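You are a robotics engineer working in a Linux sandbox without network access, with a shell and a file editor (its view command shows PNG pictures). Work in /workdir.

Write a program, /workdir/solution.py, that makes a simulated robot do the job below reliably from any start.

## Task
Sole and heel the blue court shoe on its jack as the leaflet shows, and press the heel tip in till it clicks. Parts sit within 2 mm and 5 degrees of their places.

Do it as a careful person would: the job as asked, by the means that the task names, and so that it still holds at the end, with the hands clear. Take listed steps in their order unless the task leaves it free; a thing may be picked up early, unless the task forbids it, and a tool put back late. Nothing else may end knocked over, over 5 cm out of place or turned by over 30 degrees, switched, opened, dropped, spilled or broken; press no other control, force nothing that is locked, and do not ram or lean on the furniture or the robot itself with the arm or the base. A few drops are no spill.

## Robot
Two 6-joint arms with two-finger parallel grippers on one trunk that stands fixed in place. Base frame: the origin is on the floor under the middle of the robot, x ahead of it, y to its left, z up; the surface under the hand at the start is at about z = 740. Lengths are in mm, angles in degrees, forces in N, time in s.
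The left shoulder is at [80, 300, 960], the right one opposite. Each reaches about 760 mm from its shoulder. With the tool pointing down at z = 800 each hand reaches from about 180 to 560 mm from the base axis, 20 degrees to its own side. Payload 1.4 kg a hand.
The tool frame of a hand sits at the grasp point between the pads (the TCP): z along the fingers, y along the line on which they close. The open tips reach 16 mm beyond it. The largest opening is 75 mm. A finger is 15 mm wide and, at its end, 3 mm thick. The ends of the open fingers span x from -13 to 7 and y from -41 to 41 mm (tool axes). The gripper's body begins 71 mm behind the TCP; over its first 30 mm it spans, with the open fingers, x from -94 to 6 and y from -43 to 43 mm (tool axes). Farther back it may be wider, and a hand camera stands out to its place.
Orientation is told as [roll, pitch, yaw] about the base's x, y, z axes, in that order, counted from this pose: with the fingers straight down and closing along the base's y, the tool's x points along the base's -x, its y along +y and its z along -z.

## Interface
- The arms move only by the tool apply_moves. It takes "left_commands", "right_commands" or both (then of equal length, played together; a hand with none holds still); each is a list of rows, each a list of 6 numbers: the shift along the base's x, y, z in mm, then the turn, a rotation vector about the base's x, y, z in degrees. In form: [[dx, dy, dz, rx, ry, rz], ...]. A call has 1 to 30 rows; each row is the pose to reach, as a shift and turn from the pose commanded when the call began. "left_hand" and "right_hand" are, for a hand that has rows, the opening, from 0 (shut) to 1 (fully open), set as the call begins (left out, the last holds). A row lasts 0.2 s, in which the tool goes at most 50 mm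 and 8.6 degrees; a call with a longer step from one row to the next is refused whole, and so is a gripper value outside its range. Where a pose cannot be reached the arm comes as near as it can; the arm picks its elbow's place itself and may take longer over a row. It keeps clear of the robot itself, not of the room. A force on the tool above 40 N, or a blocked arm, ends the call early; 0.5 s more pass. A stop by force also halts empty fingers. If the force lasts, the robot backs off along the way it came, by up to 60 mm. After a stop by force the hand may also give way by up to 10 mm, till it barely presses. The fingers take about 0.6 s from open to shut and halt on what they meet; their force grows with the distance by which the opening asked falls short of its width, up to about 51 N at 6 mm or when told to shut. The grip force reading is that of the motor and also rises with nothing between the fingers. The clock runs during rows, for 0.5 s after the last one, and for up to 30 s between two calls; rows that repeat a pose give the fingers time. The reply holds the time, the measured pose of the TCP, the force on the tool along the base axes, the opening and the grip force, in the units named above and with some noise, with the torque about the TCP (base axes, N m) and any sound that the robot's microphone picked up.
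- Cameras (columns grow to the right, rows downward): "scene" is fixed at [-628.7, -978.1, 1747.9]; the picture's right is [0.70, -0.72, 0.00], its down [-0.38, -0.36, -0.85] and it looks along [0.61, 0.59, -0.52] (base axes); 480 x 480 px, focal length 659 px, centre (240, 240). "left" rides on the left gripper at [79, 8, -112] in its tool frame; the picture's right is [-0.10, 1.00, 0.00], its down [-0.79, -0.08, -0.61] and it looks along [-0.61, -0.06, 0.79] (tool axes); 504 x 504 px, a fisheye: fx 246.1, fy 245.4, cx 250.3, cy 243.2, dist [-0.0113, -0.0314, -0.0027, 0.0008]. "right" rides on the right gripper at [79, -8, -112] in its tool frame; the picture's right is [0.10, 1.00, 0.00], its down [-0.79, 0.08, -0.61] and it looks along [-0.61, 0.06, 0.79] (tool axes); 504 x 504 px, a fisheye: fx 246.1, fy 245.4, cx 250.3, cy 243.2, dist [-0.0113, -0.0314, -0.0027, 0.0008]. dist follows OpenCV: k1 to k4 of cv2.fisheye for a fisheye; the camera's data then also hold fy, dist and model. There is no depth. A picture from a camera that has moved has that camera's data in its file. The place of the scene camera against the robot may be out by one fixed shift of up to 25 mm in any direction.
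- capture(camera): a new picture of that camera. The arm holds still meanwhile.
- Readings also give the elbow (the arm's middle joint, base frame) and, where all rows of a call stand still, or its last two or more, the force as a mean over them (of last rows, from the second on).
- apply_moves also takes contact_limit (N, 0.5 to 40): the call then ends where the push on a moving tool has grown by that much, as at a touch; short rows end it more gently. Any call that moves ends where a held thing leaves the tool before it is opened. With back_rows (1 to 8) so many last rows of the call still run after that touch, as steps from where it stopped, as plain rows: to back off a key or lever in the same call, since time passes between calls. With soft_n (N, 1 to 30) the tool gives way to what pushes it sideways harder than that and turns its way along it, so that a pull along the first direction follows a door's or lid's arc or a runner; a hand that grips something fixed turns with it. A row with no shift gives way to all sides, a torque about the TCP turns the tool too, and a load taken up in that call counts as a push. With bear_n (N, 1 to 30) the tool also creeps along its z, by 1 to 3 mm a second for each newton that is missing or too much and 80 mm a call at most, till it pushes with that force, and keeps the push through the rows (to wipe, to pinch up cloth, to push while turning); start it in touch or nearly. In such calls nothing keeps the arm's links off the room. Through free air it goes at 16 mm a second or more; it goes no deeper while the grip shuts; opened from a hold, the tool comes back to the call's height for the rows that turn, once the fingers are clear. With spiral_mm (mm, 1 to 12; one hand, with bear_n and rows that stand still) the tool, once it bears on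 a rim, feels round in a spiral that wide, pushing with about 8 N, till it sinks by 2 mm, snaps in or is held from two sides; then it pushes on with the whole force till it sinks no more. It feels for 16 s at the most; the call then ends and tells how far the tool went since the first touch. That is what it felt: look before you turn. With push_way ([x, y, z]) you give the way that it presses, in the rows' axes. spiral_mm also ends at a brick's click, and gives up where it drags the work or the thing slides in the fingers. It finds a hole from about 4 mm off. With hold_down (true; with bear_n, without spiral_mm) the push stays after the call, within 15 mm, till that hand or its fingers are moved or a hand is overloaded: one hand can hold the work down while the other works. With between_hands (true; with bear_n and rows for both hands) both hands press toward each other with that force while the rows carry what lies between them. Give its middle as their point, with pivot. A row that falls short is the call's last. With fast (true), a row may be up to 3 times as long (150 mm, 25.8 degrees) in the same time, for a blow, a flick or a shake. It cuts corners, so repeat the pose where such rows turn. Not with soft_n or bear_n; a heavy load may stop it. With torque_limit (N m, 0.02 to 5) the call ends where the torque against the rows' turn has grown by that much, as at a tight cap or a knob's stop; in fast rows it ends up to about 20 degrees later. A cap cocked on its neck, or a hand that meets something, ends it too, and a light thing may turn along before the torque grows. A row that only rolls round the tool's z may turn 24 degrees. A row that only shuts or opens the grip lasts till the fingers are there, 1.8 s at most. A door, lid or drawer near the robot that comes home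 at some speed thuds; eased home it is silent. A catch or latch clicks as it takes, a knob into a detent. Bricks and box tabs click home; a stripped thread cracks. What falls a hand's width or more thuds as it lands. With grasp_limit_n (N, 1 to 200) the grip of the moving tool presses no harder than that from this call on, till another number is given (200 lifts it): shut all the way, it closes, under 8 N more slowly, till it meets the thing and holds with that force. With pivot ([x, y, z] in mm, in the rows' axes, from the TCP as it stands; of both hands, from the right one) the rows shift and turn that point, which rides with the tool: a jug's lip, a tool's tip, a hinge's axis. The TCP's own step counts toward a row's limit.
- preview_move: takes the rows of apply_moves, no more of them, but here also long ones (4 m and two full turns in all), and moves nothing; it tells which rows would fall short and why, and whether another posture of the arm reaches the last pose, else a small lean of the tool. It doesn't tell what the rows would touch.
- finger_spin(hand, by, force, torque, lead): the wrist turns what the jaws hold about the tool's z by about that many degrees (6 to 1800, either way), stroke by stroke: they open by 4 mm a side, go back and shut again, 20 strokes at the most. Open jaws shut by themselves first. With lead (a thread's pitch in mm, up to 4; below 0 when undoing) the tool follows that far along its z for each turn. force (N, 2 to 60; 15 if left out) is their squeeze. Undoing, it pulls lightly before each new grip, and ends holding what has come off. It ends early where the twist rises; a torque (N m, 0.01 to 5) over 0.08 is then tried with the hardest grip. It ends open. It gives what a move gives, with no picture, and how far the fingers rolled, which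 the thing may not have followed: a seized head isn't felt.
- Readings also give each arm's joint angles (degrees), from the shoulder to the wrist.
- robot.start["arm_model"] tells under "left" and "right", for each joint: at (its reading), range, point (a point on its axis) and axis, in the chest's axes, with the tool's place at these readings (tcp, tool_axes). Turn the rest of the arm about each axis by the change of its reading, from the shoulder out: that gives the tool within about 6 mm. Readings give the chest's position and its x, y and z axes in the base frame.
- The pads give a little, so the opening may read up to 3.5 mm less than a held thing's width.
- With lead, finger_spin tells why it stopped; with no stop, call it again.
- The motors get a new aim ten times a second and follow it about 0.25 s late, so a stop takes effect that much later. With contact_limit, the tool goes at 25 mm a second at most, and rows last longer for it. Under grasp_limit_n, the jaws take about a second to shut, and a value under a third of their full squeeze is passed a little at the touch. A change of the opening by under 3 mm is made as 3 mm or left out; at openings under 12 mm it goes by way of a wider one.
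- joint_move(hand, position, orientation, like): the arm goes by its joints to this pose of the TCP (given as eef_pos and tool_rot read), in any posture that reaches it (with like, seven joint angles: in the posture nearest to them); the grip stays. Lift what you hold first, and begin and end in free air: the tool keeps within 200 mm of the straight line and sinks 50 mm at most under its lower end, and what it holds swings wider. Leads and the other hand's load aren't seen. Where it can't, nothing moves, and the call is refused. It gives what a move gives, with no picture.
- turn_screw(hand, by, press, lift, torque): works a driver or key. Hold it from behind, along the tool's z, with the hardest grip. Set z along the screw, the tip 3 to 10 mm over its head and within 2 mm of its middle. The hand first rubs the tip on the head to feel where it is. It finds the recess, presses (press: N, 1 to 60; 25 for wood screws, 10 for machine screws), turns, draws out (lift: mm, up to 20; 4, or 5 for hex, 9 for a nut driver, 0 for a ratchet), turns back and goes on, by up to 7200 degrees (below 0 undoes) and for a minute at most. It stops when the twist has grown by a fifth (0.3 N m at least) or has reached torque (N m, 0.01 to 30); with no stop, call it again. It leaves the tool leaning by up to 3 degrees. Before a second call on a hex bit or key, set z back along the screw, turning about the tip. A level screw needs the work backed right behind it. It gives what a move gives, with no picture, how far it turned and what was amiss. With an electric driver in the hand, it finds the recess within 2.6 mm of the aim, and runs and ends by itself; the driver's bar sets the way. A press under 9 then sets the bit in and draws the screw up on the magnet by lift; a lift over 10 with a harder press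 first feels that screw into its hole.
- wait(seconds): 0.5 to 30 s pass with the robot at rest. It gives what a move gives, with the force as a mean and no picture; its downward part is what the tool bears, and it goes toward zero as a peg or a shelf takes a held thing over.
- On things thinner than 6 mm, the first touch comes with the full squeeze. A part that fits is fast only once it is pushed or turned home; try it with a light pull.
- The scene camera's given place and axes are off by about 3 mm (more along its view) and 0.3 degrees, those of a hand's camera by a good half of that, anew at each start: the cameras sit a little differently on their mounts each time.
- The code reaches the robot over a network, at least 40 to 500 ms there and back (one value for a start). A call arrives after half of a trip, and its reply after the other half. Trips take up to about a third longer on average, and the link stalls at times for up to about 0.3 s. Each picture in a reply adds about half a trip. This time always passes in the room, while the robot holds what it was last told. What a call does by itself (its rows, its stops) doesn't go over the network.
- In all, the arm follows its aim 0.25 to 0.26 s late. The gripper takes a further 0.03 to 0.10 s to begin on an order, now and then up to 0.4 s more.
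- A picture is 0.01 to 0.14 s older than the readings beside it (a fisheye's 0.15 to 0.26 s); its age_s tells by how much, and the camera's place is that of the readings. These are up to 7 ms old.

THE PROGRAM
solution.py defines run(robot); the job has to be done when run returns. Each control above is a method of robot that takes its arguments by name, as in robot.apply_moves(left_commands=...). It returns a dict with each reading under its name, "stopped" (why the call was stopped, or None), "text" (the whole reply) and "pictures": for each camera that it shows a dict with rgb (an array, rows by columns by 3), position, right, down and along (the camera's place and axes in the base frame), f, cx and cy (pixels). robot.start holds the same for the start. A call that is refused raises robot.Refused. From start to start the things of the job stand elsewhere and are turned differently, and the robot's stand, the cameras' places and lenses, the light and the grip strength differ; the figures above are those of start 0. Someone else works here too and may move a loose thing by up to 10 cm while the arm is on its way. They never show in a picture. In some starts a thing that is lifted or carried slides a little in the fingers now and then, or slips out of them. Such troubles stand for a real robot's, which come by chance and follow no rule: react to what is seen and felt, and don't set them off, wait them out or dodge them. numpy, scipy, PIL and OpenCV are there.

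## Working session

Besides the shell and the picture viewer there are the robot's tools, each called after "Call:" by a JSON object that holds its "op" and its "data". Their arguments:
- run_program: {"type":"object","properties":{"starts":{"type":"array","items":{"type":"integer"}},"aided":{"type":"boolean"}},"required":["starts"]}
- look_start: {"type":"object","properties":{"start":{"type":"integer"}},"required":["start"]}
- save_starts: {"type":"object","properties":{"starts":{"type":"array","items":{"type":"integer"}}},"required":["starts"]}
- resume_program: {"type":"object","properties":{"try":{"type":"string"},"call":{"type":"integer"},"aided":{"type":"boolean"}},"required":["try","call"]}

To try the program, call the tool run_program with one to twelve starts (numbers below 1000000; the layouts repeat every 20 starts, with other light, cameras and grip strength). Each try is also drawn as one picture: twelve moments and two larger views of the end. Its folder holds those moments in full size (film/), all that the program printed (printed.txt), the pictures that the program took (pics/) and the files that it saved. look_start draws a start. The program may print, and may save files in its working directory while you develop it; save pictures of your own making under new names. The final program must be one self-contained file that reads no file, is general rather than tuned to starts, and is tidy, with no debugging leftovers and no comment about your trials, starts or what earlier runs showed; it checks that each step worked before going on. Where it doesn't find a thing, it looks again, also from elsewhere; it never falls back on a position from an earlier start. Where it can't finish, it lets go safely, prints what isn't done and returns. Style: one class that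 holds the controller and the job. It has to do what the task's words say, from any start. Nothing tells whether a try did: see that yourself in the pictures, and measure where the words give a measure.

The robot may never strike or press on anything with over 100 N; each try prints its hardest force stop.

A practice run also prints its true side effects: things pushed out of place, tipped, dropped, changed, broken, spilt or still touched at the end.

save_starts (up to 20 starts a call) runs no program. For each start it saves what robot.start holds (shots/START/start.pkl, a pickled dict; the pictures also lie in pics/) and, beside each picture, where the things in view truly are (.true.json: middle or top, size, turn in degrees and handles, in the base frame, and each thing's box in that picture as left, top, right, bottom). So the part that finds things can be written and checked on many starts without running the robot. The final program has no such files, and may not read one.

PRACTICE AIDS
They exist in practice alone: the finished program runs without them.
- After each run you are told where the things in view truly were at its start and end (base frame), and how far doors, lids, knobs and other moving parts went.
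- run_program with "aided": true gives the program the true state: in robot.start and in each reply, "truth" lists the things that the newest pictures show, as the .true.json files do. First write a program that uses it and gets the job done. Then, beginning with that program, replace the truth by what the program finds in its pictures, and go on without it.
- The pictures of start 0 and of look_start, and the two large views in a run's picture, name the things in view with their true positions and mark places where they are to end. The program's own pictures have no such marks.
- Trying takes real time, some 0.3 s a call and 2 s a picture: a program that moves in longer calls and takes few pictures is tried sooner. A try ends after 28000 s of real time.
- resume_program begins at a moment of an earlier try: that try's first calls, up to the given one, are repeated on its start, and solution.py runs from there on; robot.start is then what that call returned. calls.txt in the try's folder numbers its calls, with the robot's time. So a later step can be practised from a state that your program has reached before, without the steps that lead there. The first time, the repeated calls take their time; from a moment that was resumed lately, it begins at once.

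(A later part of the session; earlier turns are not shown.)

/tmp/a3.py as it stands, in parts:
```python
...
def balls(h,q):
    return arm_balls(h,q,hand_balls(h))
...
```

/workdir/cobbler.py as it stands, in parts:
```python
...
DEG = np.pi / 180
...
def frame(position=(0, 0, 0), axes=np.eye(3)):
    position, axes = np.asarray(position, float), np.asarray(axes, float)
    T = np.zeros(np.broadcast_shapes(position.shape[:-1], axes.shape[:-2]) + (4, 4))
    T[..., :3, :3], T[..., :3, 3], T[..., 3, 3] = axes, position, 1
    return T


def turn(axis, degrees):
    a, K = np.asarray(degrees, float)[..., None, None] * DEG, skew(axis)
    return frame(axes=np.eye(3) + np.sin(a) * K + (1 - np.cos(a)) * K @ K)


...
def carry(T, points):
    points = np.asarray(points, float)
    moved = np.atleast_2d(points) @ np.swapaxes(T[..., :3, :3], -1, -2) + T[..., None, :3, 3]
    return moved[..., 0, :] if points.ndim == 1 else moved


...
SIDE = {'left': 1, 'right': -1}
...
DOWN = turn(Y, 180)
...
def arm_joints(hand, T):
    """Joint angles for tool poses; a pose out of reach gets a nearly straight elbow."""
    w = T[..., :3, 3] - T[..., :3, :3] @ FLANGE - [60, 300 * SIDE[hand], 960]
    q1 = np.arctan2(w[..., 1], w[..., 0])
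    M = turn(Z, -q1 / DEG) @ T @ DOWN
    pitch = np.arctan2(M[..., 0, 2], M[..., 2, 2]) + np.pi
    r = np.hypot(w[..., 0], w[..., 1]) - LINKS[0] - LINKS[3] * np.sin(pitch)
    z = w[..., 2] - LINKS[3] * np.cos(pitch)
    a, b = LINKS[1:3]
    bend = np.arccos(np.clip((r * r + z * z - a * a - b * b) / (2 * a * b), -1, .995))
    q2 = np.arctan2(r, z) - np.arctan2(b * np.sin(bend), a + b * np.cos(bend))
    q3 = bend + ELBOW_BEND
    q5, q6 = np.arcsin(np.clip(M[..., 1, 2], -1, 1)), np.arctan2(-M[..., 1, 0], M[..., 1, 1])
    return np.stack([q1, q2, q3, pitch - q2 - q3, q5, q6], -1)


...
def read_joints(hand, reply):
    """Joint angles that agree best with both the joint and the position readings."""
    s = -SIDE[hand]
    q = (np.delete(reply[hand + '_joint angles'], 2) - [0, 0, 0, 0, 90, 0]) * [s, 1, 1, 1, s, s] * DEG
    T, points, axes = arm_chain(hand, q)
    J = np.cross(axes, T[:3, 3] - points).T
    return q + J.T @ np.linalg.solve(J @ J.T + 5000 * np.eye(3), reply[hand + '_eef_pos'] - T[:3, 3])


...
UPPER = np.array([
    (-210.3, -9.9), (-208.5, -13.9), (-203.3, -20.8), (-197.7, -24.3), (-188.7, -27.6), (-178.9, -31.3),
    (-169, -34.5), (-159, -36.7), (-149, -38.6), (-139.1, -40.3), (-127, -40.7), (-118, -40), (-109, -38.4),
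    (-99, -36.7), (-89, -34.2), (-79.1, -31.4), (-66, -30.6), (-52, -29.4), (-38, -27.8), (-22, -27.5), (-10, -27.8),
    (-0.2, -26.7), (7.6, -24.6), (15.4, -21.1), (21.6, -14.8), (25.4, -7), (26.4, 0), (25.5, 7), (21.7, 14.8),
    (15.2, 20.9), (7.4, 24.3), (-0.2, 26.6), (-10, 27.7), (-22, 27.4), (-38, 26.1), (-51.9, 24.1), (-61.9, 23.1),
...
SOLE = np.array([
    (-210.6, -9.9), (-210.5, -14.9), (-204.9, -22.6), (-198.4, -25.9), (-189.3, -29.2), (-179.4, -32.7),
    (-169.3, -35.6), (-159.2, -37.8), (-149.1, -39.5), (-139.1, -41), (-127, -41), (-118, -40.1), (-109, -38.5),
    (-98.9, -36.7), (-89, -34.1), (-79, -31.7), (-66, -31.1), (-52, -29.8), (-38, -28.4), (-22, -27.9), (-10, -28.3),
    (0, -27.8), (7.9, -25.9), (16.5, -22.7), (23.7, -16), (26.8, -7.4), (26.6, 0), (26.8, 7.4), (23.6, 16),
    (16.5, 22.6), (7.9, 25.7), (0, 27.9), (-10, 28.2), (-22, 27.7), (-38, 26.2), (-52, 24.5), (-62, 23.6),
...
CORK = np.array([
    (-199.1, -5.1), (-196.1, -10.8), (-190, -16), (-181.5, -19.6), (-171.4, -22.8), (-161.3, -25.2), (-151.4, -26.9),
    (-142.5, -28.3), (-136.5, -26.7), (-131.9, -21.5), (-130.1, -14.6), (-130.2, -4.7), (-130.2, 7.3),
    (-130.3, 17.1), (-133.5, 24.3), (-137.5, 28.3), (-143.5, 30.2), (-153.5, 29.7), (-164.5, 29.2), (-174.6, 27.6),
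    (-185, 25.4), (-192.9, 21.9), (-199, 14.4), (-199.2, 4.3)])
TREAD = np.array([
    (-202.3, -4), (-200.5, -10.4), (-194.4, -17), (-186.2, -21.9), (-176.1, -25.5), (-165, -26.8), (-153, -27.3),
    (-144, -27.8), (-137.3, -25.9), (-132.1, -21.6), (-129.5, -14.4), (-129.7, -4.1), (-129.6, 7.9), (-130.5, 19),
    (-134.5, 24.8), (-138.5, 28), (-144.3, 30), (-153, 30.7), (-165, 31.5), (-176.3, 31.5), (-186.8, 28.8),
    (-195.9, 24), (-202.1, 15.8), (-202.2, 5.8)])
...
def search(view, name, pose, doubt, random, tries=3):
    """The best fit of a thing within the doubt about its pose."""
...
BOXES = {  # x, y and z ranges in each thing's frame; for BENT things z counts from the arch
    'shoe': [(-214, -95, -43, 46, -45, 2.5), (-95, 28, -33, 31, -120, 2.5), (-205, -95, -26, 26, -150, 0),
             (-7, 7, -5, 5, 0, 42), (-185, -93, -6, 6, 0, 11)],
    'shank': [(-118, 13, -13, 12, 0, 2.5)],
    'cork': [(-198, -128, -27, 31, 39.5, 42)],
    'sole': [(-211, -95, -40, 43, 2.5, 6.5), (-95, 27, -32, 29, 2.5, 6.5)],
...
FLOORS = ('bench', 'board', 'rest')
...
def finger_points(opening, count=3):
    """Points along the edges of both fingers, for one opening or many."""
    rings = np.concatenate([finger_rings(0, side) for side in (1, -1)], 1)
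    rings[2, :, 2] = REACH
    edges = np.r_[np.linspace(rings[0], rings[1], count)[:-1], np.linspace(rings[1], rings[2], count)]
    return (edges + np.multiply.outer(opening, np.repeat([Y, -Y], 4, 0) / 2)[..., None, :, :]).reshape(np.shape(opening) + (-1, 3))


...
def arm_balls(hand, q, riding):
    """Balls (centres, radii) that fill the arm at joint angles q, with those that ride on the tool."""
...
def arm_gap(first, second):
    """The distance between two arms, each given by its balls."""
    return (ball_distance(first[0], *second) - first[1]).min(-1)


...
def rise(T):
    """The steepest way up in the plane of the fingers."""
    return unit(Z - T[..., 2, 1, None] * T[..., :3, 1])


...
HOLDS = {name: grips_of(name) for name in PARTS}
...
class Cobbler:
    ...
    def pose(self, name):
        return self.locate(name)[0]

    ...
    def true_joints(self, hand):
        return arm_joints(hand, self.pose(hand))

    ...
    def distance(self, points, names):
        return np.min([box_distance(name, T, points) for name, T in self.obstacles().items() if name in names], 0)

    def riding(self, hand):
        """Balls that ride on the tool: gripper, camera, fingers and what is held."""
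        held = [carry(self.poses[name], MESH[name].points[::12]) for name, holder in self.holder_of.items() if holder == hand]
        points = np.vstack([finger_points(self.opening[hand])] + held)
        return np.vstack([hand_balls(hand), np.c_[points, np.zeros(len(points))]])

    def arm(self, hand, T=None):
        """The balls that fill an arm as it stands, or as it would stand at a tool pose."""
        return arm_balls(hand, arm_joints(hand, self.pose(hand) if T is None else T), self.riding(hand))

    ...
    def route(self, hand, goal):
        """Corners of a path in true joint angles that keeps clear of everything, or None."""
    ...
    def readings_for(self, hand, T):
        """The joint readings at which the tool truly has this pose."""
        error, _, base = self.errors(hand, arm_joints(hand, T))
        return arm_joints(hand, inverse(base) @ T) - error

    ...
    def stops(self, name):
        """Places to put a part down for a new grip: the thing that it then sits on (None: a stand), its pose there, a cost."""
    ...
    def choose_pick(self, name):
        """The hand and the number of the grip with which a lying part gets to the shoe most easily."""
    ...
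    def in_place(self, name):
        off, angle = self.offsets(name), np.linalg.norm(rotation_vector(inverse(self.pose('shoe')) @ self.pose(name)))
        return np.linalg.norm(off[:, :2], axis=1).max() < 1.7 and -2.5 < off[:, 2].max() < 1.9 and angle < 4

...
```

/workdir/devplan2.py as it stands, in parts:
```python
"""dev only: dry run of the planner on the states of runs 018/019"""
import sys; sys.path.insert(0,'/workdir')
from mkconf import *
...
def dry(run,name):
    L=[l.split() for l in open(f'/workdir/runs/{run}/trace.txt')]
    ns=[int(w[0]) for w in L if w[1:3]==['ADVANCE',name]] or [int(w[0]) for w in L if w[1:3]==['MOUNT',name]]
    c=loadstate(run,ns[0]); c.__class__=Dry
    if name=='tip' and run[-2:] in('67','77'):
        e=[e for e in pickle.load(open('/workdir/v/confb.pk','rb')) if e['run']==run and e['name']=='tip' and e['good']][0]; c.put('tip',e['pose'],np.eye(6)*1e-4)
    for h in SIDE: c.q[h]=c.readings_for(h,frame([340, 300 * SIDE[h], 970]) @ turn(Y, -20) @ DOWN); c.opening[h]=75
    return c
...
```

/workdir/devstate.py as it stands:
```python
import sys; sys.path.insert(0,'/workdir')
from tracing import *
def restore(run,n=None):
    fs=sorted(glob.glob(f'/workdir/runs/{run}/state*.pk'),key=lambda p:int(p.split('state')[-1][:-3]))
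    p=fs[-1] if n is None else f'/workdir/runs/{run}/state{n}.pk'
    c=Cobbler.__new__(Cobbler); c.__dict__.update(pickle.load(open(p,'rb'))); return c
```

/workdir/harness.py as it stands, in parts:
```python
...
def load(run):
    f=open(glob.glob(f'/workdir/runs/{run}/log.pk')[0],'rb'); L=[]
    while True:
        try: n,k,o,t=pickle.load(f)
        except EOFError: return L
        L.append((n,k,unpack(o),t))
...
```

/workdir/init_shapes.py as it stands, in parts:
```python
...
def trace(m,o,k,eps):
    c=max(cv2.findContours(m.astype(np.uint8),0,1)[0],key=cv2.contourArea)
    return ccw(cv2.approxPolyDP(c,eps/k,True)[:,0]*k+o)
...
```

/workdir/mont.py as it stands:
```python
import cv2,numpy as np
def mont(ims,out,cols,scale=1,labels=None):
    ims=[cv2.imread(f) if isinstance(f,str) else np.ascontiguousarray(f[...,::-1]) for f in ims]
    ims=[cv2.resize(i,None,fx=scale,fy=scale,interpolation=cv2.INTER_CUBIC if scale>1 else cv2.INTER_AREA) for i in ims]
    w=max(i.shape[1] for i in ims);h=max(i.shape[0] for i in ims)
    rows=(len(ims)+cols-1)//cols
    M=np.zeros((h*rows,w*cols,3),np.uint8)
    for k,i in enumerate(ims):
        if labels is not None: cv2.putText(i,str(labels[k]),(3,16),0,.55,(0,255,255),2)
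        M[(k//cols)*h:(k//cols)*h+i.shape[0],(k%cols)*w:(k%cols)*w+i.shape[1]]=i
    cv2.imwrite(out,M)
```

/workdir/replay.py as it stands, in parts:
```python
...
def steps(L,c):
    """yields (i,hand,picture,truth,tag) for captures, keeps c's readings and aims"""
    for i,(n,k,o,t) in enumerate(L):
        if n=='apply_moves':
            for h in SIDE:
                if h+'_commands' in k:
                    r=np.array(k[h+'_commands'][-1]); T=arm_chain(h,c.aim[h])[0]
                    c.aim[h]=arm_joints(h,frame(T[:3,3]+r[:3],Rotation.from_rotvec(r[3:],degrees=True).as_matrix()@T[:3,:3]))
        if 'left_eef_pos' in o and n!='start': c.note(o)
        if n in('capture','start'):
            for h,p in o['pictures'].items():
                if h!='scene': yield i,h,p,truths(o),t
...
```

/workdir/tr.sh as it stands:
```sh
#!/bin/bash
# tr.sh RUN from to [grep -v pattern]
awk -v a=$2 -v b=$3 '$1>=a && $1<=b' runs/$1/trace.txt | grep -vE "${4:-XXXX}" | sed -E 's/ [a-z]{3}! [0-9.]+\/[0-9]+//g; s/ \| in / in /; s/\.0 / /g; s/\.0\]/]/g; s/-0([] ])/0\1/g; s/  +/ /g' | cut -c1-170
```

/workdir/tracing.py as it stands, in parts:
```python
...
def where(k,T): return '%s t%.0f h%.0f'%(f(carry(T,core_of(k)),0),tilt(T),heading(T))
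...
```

```bash
cd /workdir; grep -E "REPLY.*(out of reach|leant|something outside)" runs/01[3-9]*/trace.txt runs/02*/trace.txt | cut -c1-150; cat > /tmp/o1.py <<'E'
import sys,re,glob; sys.path.insert(0,'/workdir')
from replay import *
for p in sorted(glob.glob('/workdir/runs/01[3-9]*/trace.txt')+glob.glob('/workdir/runs/02*/trace.txt')):
    if 'out of reach' not in open(p).read(): continue
    f=open(p.replace('trace.txt','log.pk'),'rb'); i=0
    while True:
        try: n,k,o,t=pickle.load(f)
        except EOFError: break
        if 'out of reach' in o.get('text',''):
            l=[x for x in o['text'].split('\n') if 'out of reach' in x][0]; h=l.split()[0]
            print(p.split('/')[-2],i,l[50:260],np.round(o[h+'_eef_pos']),np.round(o[h+'_joint angles']))
        i+=1
E
python3 /tmp/o1.py
```

```text
runs/015_start0/trace.txt:503   REPLY stopped in row 3 (right hand): the arm was blocked (hand on something outside); the commanded pose is now the me
runs/015_start0/trace.txt:522   REPLY stopped in row 3 (right hand): the arm was blocked (hand on something outside); the commanded pose is now the me
runs/015_start0/trace.txt:541   REPLY stopped in row 3 (right hand): the arm was blocked (hand on something outside); the commanded pose is now the me
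runs/015_start0/trace.txt:560   REPLY stopped in row 3 (right hand): the arm was blocked (hand on something outside); the commanded pose is now the me
runs/015_start0/trace.txt:579   REPLY stopped in row 3 (right hand): the arm was blocked (hand on something outside); the commanded pose is now the me
runs/015_start0/trace.txt:598   REPLY stopped in row 3 (right hand): the arm was blocked (hand on something outside); the commanded pose is now the me
runs/015_start0/trace.txt:617   REPLY stopped in row 3 (right hand): the arm was blocked (hand on something outside); the commanded pose is now the me
runs/015_start0/trace.txt:636   REPLY stopped in row 3 (right hand): the arm was blocked (hand on something outside); the commanded pose is now the me
runs/015_start0/trace.txt:655   REPLY stopped in row 3 (right hand): the arm was blocked (hand on something outside); the commanded pose is now the me
runs/015_start4/trace.txt:635   REPLY stopped in row 3 (left hand): the arm was blocked (hand on something outside); the commanded pose is now the mea
runs/015_start4/trace.txt:650   REPLY stopped in row 3 (left hand): the arm was blocked (hand on something outside); the commanded pose is now the mea
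runs/015_start4/trace.txt:665   REPLY stopped in row 3 (left hand): the arm was blocked (hand on something outside); the commanded pose is now the mea
runs/015_start4/trace.txt:680   REPLY stopped in row 3 (left hand): the arm was blocked (hand on something outside); the commanded pose is now the mea
runs/015_start4/trace.txt:695   REPLY stopped in row 3 (left hand): the arm was blocked (hand on something outside); the commanded pose is now the mea
runs/015_start4/trace.txt:710   REPLY stopped in row 3 (left hand): the arm was blocked (hand on something outside); the commanded pose is now the mea
runs/016_start4/trace.txt:632   REPLY ['stopped in row 15 (left hand): the arm was blocked (hand on something outside); the commanded pose is now the 
runs/017_start4/trace.txt:634   REPLY ['stopped in row 3 (left hand): the arm was blocked (hand on something outside); the commanded pose is now the m
runs/017_start4/trace.txt:636   REPLY ['stopped in row 6 (left hand): the arm was blocked (hand on something outside); the commanded pose is now the m
runs/017_start4/trace.txt:650   REPLY ['stopped in row 3 (left hand): the arm was blocked (hand on something outside); the commanded pose is now the m
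runs/017_start4/trace.txt:664   REPLY ['stopped in row 3 (left hand): the arm was blocked (hand on something outside); the commanded pose is now the m
runs/017_start4/trace.txt:677   REPLY ['stopped in row 3 (left hand): the arm was blocked (hand on something outside); the commanded pose is now the m
runs/019_start72/trace.txt:362   REPLY ['the right forearm leant on something, up to 6 N']
runs/019_start72/trace.txt:374   REPLY ['right hand out of reach, approached as far as the arm can: row 3 (row 3: the arm would mee']
runs/019_start72/trace.txt:377   REPLY ['right hand out of reach, approached as far as the arm can: row 1 (row 1: the arm would mee']
runs/019_start72/trace.txt:378   REPLY ['right hand out of reach, approached as far as the arm can: row 1 (row 1: the arm would mee']
runs/019_start73/trace.txt:364   REPLY ['left hand out of reach, approached as far as the arm can: row 18 (row 18: the arm would me']
runs/019_start76/trace.txt:272   REPLY ['right hand out of reach, approached as far as the arm can: row 7 (row 7: the arm would mee']
runs/019_start76/trace.txt:275   REPLY ['right hand out of reach, approached as far as the arm can: row 2 (row 2: the arm would mee']
runs/019_start76/trace.txt:278   REPLY ['right hand out of reach, approached as far as the arm can: row 1 (row 1: the arm would mee']
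runs/019_start76/trace.txt:347   REPLY ['left hand out of reach, approached as far as the arm can: row 15 (row 15: the arm would me']
runs/019_start79/trace.txt:315   REPLY ['right hand out of reach, approached as far as the arm can: row 1 (row 1: the arm would mee']
runs/019_start79/trace.txt:318   REPLY ['right hand out of reach, approached as far as the arm can: row 1 (row 1: the arm would mee']
runs/019_start79/trace.txt:320   REPLY ['left hand out of reach, approached as far as the arm can: row 4 (row 4: the arm would meet']
runs/019_start79/trace.txt:340   REPLY ['right hand out of reach, approached as far as the arm can: row 7 (row 7: the arm would mee']
runs/021_start72/trace.txt:437   REPLY ['left hand out of reach, approached as far as the arm can: row 18 (row 18: the arm would me']
runs/021_start76/trace.txt:342   REPLY ['left hand out of reach, approached as far as the arm can: row 6 (row 6: the arm would meet']
runs/021_start76/trace.txt:498   REPLY ['left hand out of reach, approached as far as the arm can: row 7 (row 7: the arm would meet']
runs/021_start76/trace.txt:525   REPLY ['left hand out of reach, approached as far as the arm can: row 2 (row 2: the arm would meet']
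runs/021_start76/trace.txt:526   REPLY ['left hand out of reach, approached as far as the arm can: row 2 (row 2: the arm would meet']
runs/021_start76/trace.txt:527   REPLY ['left hand out of reach, approached as far as the arm can: row 1 (row 1: the arm would meet']
runs/021_start76/trace.txt:528   REPLY ['left hand out of reach, approached as far as the arm can: row 1 (row 1: the arm would meet']
runs/021_start76/trace.txt:529   REPLY ['left hand out of reach, approached as far as the arm can: row 1 (row 1: the arm would meet']
runs/021_start76/trace.txt:530   REPLY ['left hand out of reach, approached as far as the arm can: row 1 (row 1: the arm would meet']
runs/021_start76/trace.txt:532   REPLY ['left hand out of reach, approached as far as the arm can: row 1 (row 1: the arm would meet']
runs/021_start77/trace.txt:386   REPLY ['left hand out of reach, approached as far as the arm can: row 15 (row 15: the arm would me']
runs/021_start77/trace.txt:397   REPLY ['left hand out of reach, approached as far as the arm can: row 18 (row 18: the arm would me']
runs/021_start77/trace.txt:824   REPLY ['left hand out of reach, approached as far as the arm can: row 12 (row 12: the arm would me']
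runs/021_start77/trace.txt:832   REPLY ['right hand out of reach, approached as far as the arm can: row 9 (row 9: the arm would mee']
runs/021_start77/trace.txt:841   REPLY ['right hand out of reach, approached as far as the arm can: row 14 (row 14: the arm would m']
019_start72 374 arm can: row 3 (row 3: the arm would meet the other arm; short by 9.0 mm and 9.0 degrees) [ 293. -168.  805.] [ 35.  13.   0. 133.  36. 114.  96.]
019_start72 377 arm can: row 1 (row 1: the arm would meet the other arm; short by 7.0 mm and 6.0 degrees) [ 293. -168.  805.] [ 35.  13.   0. 133.  36. 114.  96.]
019_start72 378 arm can: row 1 (row 1: the arm would meet the other arm; short by 13.0 mm and 1.0 degrees) [ 293. -168.  805.] [ 35.  13.   0. 133.  36. 114.  96.]
019_start73 364 rm can: row 18 (row 18: the arm would meet the other arm; short by 8.0 mm and 1.0 degrees) [ 345. -177.  838.] [59. 55.  0. 58. 40. 90.  1.]
019_start76 272 arm can: row 7 (row 7: the arm would meet the other arm; short by 5.0 mm and 0.0 degrees) [507.  21. 899.] [ 39.  51.   0.  51.  52. 111.  34.]
019_start76 275 arm can: row 2 (row 2: the arm would meet the other arm; short by 6.0 mm and 1.0 degrees) [507.  21. 899.] [ 39.  51.   0.  51.  52. 111.  34.]
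019_start76 278 arm can: row 1 (row 1: the arm would meet the other arm; short by 9.0 mm and 0.0 degrees) [507.  21. 899.] [ 39.  51.   0.  51.  52. 111.  34.]
019_start76 347 rm can: row 15 (row 15: the arm would meet the other arm; short by 5.0 mm and 0.0 degrees) [ 440. -112.  893.] [41. 56.  0. 47. 51. 74. 29.]
019_start79 315 arm can: row 1 (row 1: the arm would meet the other arm; short by 5.0 mm and 2.0 degrees) [ 274. -206.  807.] [ 26.   5.   0. 141.  33.  79. -88.]
019_start79 318 arm can: row 1 (row 1: the arm would meet the other arm; short by 13.0 mm and 3.0 degrees) [ 274. -206.  807.] [ 26.   5.   0. 141.  33.  79. -88.]
019_start79 320 rm can: row 4 (row 4: the arm would meet the other arm; short by 10.0 mm and 6.0 degrees) [ 381. -132.  926.] [44. 53.  0. 45. 58. 66. 22.]
019_start79 340 arm can: row 7 (row 7: the arm would meet the other arm; short by 4.0 mm and 0.0 degrees) [ 285. -217.  804.] [ 15.   6.   0. 141.  29.  97.  80.]
021_start72 437 rm can: row 18 (row 18: the arm would meet the other arm; short by 24.0 mm and 4.0 degrees) [ 314. -152.  851.] [ 60.  56.   0.  51.  60.  75. -53.]
021_start76 342 rm can: row 6 (row 6: the arm would meet the other arm; short by 20.0 mm and 6.0 degrees) [ 350. -175.  853.] [58. 54.  0. 57. 41. 89.  7.]
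021_start76 498 rm can: row 7 (row 7: the arm would meet the other arm; short by 36.0 mm and 4.0 degrees) [ 384. -149.  866.] [ 57.  59.   0.  42.  56. 106.  33.]
021_start76 525 rm can: row 2 (row 2: the arm would meet the other arm; short by 26.0 mm and 5.0 degrees) [504.  14. 911.] [ 35.  53.   0.  44.  63. 106.  34.]
021_start76 526 rm can: row 2 (row 2: the arm would meet the other arm; short by 20.0 mm and 4.0 degrees) [502.  14. 908.] [ 35.  54.   0.  43.  65. 105.  34.]
021_start76 527 rm can: row 1 (row 1: the arm would meet the other arm; short by 31.0 mm and 5.0 degrees) [502.  14. 908.] [ 35.  54.   0.  43.  65. 105.  34.]
021_start76 528 rm can: row 1 (row 1: the arm would meet the other arm; short by 39.0 mm and 7.0 degrees) [502.  14. 908.] [ 35.  54.   0.  43.  65. 105.  34.]
021_start76 529 rm can: row 1 (row 1: the arm would meet the other arm; short by 33.0 mm and 6.0 degrees) [502.  14. 908.] [ 35.  54.   0.  43.  65. 105.  34.]
021_start76 530 rm can: row 1 (row 1: the arm would meet the other arm; short by 37.0 mm and 7.0 degrees) [502.  14. 908.] [ 35.  54.   0.  43.  65. 105.  34.]
021_start76 532 rm can: row 1 (row 1: the arm would meet the other arm; short by 3.0 mm and 0.0 degrees) [502.  14. 908.] [ 35.  54.   0.  43.  65. 105.  34.]
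021_start77 386 rm can: row 15 (row 15: the arm would meet the other arm; short by 3.0 mm and 4.0 degrees) [ 341. -187.  854.] [ 57.  60.   0.  45.  51.  76. -16.]
021_start77 397 rm can: row 18 (row 18: the arm would meet the other arm; short by 10.0 mm and 1.0 degrees) [ 346. -177.  849.] [ 57.  58.   0.  49.  49.  78. -25.]
021_start77 824 rm can: row 12 (row 12: the arm would meet the other arm; short by 23.0 mm and 4.0 degrees) [ 352. -184.  857.] [59. 58.  0. 48. 47. 91.  4.]
021_start77 832 arm can: row 9 (row 9: the arm would meet the other arm; short by 4.0 mm and 1.0 degrees) [ 352. -311.  971.] [ -2.  -5.   0. 112.  53.  91.  -1.]
021_start77 841 arm can: row 14 (row 14: the arm would meet the other arm; short by 9.0 mm and 4.0 degrees) [ 354. -307.  963.] [ -1.  -3.   0. 111.  53.  91.   4.]
```

```bash
cd /workdir; ls runs/024_start106 | tr '\n' ' '; python3 - <<'E'
import sys; sys.path.insert(0,'/workdir')
from harness import *
import json,cv2,numpy as np
ims=[]
for n in ('276_right','283_right','538_right','540_right'):
    import glob
    p=glob.glob(f'/workdir/runs/023_start106/pics/{n[:3]}_*.png'); print(p)
    for x in p[:1]:
        j=json.load(open(x[:-4]+'.json')); print({k:j[k] for k in j if k in('position','along')}); ims.append(cv2.imread(x))
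cv2.imwrite('/workdir/v/a.png',np.vstack([np.hstack(ims[:2]),np.hstack(ims[2:])]))
E
```

```text
calls.txt est.pk film film.png log.pk pics printed.txt solution.py state111.pk state124.pk state146.pk state159.pk state203.pk state219.pk state243.pk state251.pk state263.pk state272.pk state286.pk state320.pk state333.pk state34.pk state373.pk state385.pk state410.pk state418.pk state430.pk state458.pk state471.pk state500.pk state69.pk trace.txt ['/workdir/runs/023_start106/pics/276_right.png']
{'position': [326.2, 74.3, 958.1], 'along': [0.9634, 0.0191, -0.2676]}
['/workdir/runs/023_start106/pics/283_right.png']
{'position': [326.9, 73.1, 992.9], 'along': [0.9654, 0.0202, -0.2597]}
[]
[]Traceback (most recent call last):
  File "<stdin>", line 10, in <module>
    return _nx.concatenate(arrs, 1, dtype=dtype, casting=casting)
           ~~~~~~~~~~~~~~~^^^^^^^^^^^^^^^^^^^^^^^^^^^^^^^^^^^^^^^
ValueError: need at least one array to concatenate
```

```bash
cd /workdir; cat > /tmp/m1.py <<'E'
import sys,glob,json,cv2,numpy as np
run=sys.argv[1]; caps=[int(l.split()[0]) for l in open(f'/workdir/runs/{run}/calls.txt') if 'capture' in l]
P=sorted(p for p in glob.glob(f'/workdir/runs/{run}/pics/*.png') if '/000_' not in p); assert len(P)==len(caps),(len(P),len(caps))
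ims=[]
for n in map(int,sys.argv[2:]):
    x=P[caps.index(n)]; j=json.load(open(x[:-4]+'.json')); print(n,x.split('/')[-1],j['position'],j['along']); ims.append(cv2.imread(x)[::-1,::-1].copy()); cv2.putText(ims[-1],str(n),(5,25),0,.8,(0,255,255),2)
ims+=[0*ims[0]]*(-len(ims)%3)
cv2.imwrite('/workdir/v/a.png',np.vstack([np.hstack(ims[i:i+3]) for i in range(0,len(ims),3)]))
E
python3 /tmp/m1.py 023_start106 276 283 288 532 538 541
```

```text
276 314_right.png [517.4, -155.1, 876.6] [0.0005, 0.9212, -0.3891]
283 322_right.png [495.3, -34.6, 923.3] [0.6825, -0.1474, -0.7158]
288 327_right.png [424.5, -54.9, 866.7] [0.9127, -0.0406, -0.4067]
532 583_right.png [503.9, -226.8, 846.6] [-0.5057, 0.8348, -0.2179]
538 590_left.png [346.6, 59.1, 900.4] [0.1515, -0.9681, 0.1995]
541 593_right.png [503.0, -226.1, 882.4] [-0.5054, 0.8361, -0.2133]
```

View /workdir/v/a.png

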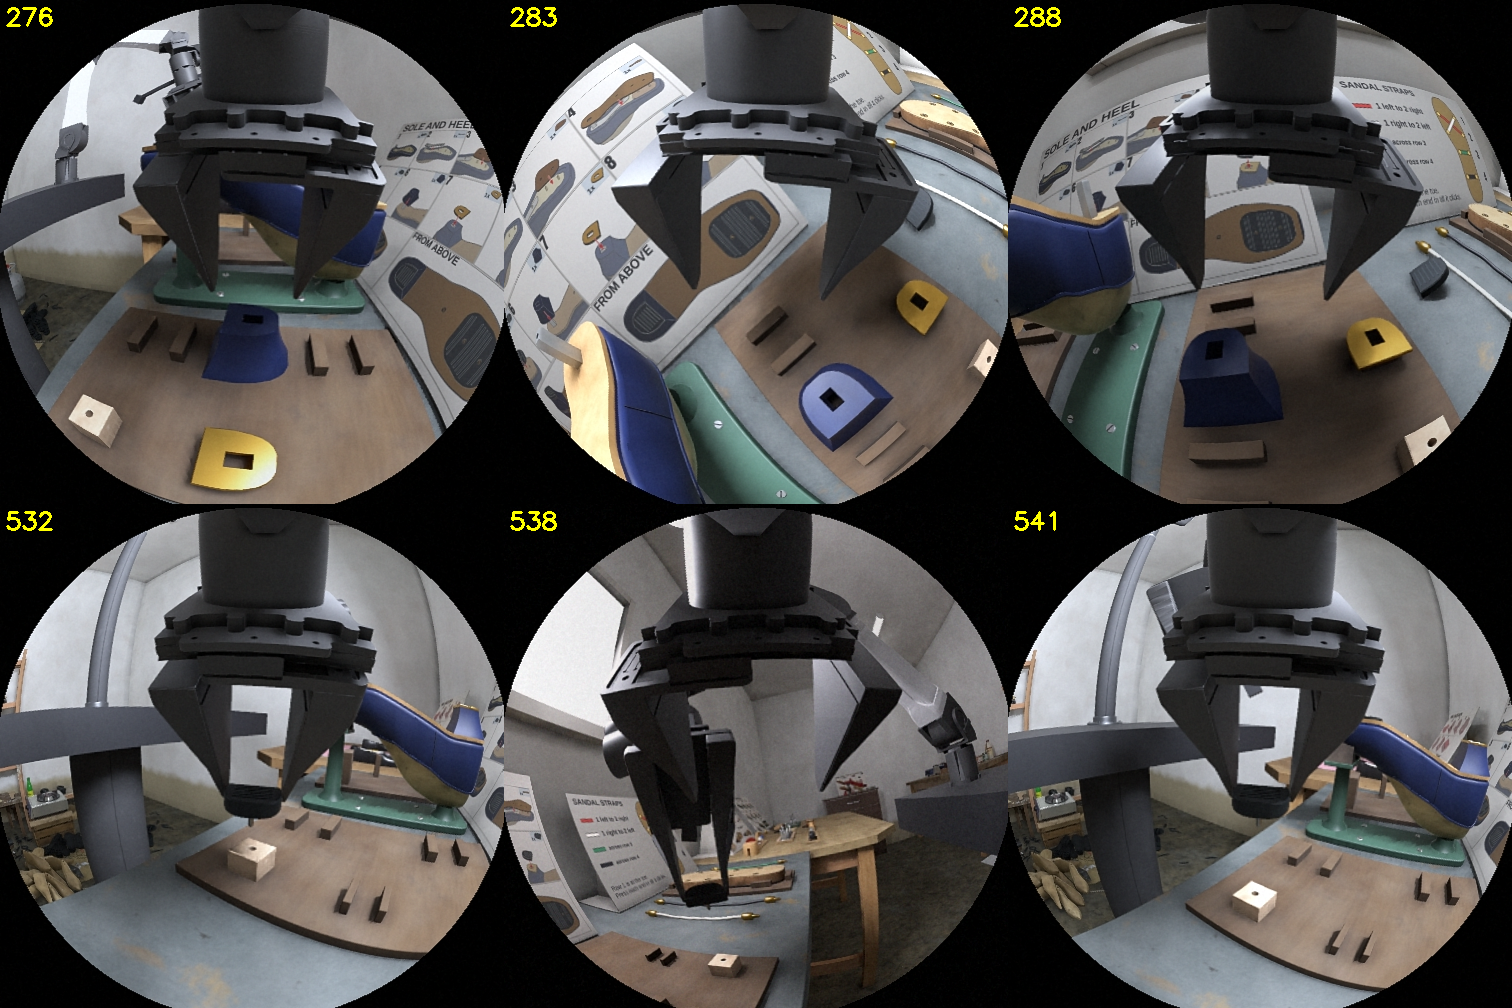

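```bash
cd /workdir; cat > /tmp/g2.py <<'E'
import sys; sys.path.insert(0,'/workdir')
from devstate import *
np.set_printoptions(precision=0,suppress=True,linewidth=200)
c=restore('024_start106',251); name='heel'
def setarm(h,T):
    c.q[h]=c.readings_for(h,T); c.aim[h]=c.q[h]
for h in SIDE: setarm(h,frame([330, 400 * SIDE[h], 970]) @ turn(Y, -20) @ DOWN); c.opening[h]=75
home=c.poses[name]
for base,T,cost in c.stops(name):
    c.poses[name]=T; c.attempts=[]
    try: hand,k=c.choose_pick(name)
    except RuntimeError: continue
    if hand!='left': continue
    G=T@HOLDS[name].poses[k]; G=frame(rise(G)*45)@G
    for rep in range(2):
        cs=c.route(hand,arm_joints(hand,G))
        if cs is None: print('no way'); continue
        cs=[c.true_joints(hand)]+cs; path=np.vstack([np.linspace(a,b,20) for a,b in zip(cs,cs[1:])]); balls=arm_balls(hand,path,c.riding(hand))
        per={k:round((c.distance(balls[0],[k])-balls[1]).min()) for k in ('shoe','trunk','leaflet','bench','rest')}
        print(where(name,T),G[:3,3],[q/DEG for q in cs[1:]],per,'arm %.0f'%arm_gap(balls,c.arm('right')).min())
E
python3 /tmp/g2.py
```

```text
[516 -30 764] t0 h-4 [503. -29. 832.] [array([-16.,  14.,  81.,  23.,  -9., -15.]), array([-41.,  48.,  77.,  22., -23., -30.])] {'shoe': -7, 'trunk': 74, 'leaflet': 149, 'bench': 76, 'rest': 131} arm 260
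[516 -30 764] t0 h-4 [503. -29. 832.] [array([-33.,  34.,  76.,  25., -12., -26.]), array([-41.,  48.,  77.,  22., -23., -30.])] {'shoe': -9, 'trunk': 74, 'leaflet': 149, 'bench': 76, 'rest': 131} arm 260
[587 -119 764] t0 h-34 [ 576. -112.  832.] [array([-34.,  26.,  64.,  39.,  -6.,  -1.]), array([-39.,  71.,  35.,  29.,  -4.,  -4.])] {'shoe': 25, 'trunk': 74, 'leaflet': 71, 'bench': 76, 'rest': 159} arm 259
[587 -119 764] t0 h-34 [ 576. -112.  832.] [array([-44.,  54.,  40.,  32.,  -1., -12.]), array([-39.,  71.,  35.,  29.,  -4.,  -4.])] {'shoe': 37, 'trunk': 74, 'leaflet': 71, 'bench': 76, 'rest': 159} arm 189
```

```bash
cd /workdir; cat > /tmp/g3.py <<'E'
import sys,re; sys.path.insert(0,'/workdir')
from devstate import *
for run in sorted(glob.glob('/workdir/runs/021*')+glob.glob('/workdir/runs/024*')+glob.glob('/workdir/runs/019*')):
    run=run.split('/')[-1]; out=[]
    for p in sorted(glob.glob(f'/workdir/runs/{run}/state*.pk'),key=lambda p:int(p.split('state')[-1][:-3])):
        n=int(p.split('state')[-1][:-3]); c=restore(run,n); name=c.cur
        if name not in c.poses or name in c.holder_of or c.in_place(name) or not re.search(r'^(%d|%d|%d) PICK'%(n,n+1,n+2),open(f'/workdir/runs/{run}/trace.txt').read(),re.M): continue
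        try: hand,k=c.choose_pick(name)
        except RuntimeError: continue
        T=c.pose(name)@HOLDS[name].poses[k]; w=HOLDS[name].widths[k]; others=set(BOXES)-{name,*FLOORS}
        g=[min(c.distance(carry(frame(rise(T)*l)@T,finger_points(o,7)),others).min() for l in ls) for o,ls in ((75,(45,35,25)),(w+11,(45,35,25,10)),(w+11,(0,)))]
        if min(g[:2])<8: out.append('%d %s %s %s'%(n,name,hand[0],f(g,0)))
    print(run,out,flush=True)
E
time python3 /tmp/g3.py
```

```text
019_start61 []
019_start62 ['99 cork l [4 6 12]']
019_start66 ['108 cork l [-10 -7 7]', '158 sole l [5 10 10]', '227 tread r [6 9 9]', '294 heel l [-7 7 14]']
019_start67 []
019_start69 []
019_start70 []
019_start71 ['109 cork r [6 9 15]']
019_start72 ['84 cork l [-3 -0 8]', '169 tread r [4 5 5]']
019_start73 []
019_start76 []
019_start77 []
019_start79 ['85 cork r [-6 -3 9]']
021_start60 ['111 cork r [6 9 14]', '147 sole l [8 13 13]']
021_start61 []
021_start62 ['82 cork l [4 6 11]']
021_start63 ['88 cork r [-9 -6 8]']
021_start66 ['104 cork l [-10 -7 7]', '144 sole l [5 9 10]', '212 tread r [7 9 9]', '279 heel l [-8 7 14]']
021_start67 []
021_start68 []
021_start72 ['83 cork r [-3 -0 8]', '175 tread r [4 5 5]']
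021_start75 ['85 cork l [-1 2 10]', '170 tread l [7 10 9]']
021_start76 ['606 tip r [-3 11 19]']
021_start77 []
021_start79 ['86 cork r [-6 -3 9]']
024_start106 ['111 cork l [-10 -7 7]', '146 sole l [4 9 9]', '203 tread r [6 9 9]', '272 heel l [-9 6 13]']
024_start138 ['108 cork r [-3 -0 7]', '217 tread r [3 6 6]']
real	5m59.621s
user	5m54.120s
sys	0m1.227s
```

```bash
cd /workdir; python3 - <<'E'
from cobbler import *
np.set_printoptions(precision=0,suppress=True,linewidth=200)
xs=np.arange(-210,31,10)
for nm,O in (('UPPER',UPPER),('SOLE',SOLE),('TREAD',TREAD),('CORK',CORK)):
    P=np.vstack([np.linspace(a,b,30) for a,b in zip(O,np.roll(O,-1,0))])
    print(nm,P[:,0].min(),P[:,0].max())
    print(np.array([[x,P[abs(P[:,0]-x)<1.5,1].min(),P[abs(P[:,0]-x)<1.5,1].max()] for x in xs if (abs(P[:,0]-x)<1.5).any()]).T)
E
./tr.sh 024_start106 111 122;  ./tr.sh 024_start106 272 284
```

```text
UPPER -210.3 26.4
[[-210. -200. -190. -180. -170. -160. -150. -140. -130. -120. -110. -100.  -90.  -80.  -70.  -60.  -50.  -40.  -30.  -20.  -10.    0.   10.   20.]
 [ -14.  -24.  -28.  -31.  -35.  -37.  -39.  -40.  -41.  -40.  -39.  -37.  -35.  -32.  -31.  -30.  -29.  -28.  -28.  -28.  -28.  -27.  -24.  -18.]
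 [  23.   32.   36.   38.   40.   41.   42.   42.   41.   39.   36.   32.   28.   24.   23.   23.   25.   26.   27.   27.   28.   27.   24.   18.]]
SOLE -210.7 26.8
[[-210. -200. -190. -180. -170. -160. -150. -140. -130. -120. -110. -100.  -90.  -80.  -70.  -60.  -50.  -40.  -30.  -20.  -10.    0.   10.   20.]
 [ -18.  -26.  -29.  -33.  -36.  -38.  -40.  -41.  -41.  -40.  -39.  -37.  -35.  -32.  -31.  -31.  -30.  -29.  -28.  -28.  -28.  -28.  -26.  -21.]
 [  27.   34.   37.   39.   41.   42.   42.   43.   42.   39.   36.   32.   28.   25.   23.   24.   25.   26.   27.   28.   28.   28.   25.   21.]]
TREAD -202.3 -129.5
[[-200. -190. -180. -170. -160. -150. -140. -130.]
 [ -12.  -20.  -25.  -26.  -27.  -28.  -27.  -20.]
 [  20.   28.   31.   32.   31.   31.   29.   20.]]
CORK -199.2 -130.1
[[-200. -190. -180. -170. -160. -150. -140. -130.]
 [  -6.  -17.  -20.  -23.  -26.  -27.  -28.  -20.]
 [  15.   24.   27.   29.   29.   30.   30.   20.]]
111 look r sho 0.91/228 sha 0.63/156 | at [563 72 863] t0 h0 off [0.4 0.4 0.2 0.3 0.5 -0.2] r[0.5 -0.2 -0.2] | T [565 70 864] t0 h0
111 ADVANCE shank
111 MOUNT cork clock 201.4 real 276
111 ADVANCE cork
112 travel r [330 -400 970] miss [4 0 -1] 0.0s
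112 PICK cork left way [0.26 -0.01 -0.97] close [0.05 1.00 0.00] at [-148 1 41] width 58.3
113 travel l [464 -26 817] miss [5 -6 14] 0.5s
114 look l sho 0.70/59 cor 0.91/145 | at [450 -26 759] t0 h-4 | T [452 -28 759] t0 h-4
115 glide l [0.8 -3.5 2.6]
116 look l cor 0.88/151 | at [450 -26 759] t0 h-4 | T [452 -28 759] t0 h-4
117 fingers l 69.3 -> 69 0.1
118 glide l [-1.4 2.1 -0.7]
119 look l cor 0.82/153 | at [450 -26 759] t0 h-4 | T [452 -28 759] t0 h-4
120 glide l [-0.4 1.7 -0.6]
121 look l cor 0.83/154 | at [450 -26 759] t0 h-4 | T [452 -28 759] t0 h-4
122 fingers l 0 -> 56.6 50.7
272 look r hee 0.91/163 | at [517 -30 764] t0 h-4 | T [518 -31 764] t0 h-5
272 ADVANCE heel
273 travel r [330 -400 970] miss [4 0 2] 0.0s
273 PICK heel left way [0.64 0.00 -0.77] close [0.00 1.00 0.00] at [-5 0 36] width 34.9
274 travel l [505 -28 832] miss [7 -7 19] 0.9s
275 look l sho 0.88/21 hee 0.92/158 | at [517 -29 764] t0 h-4 | T [518 -31 764] t0 h-5
276 glide l [2.2 -6.1 6.4]
277 look l hee 0.88/151 | at [517 -29 764] t0 h-4 | T [518 -31 764] t0 h-5
278 fingers l 45.9 -> 46 0.1
279 glide l [-2.7 4.7 -4.9]
280 look l hee 0.85/144 | at [517 -29 764] t0 h-4 | T [518 -31 764] t0 h-5
281 glide l [-2.5 2.9 -3.3]
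282 glide l [-1 1.9 -0.7]
283 look l hee 0.83/144 | at [517 -29 764] t0 h-4 | T [518 -31 764] t0 h-5
284 fingers l 0 -> 37.1 51.3
```

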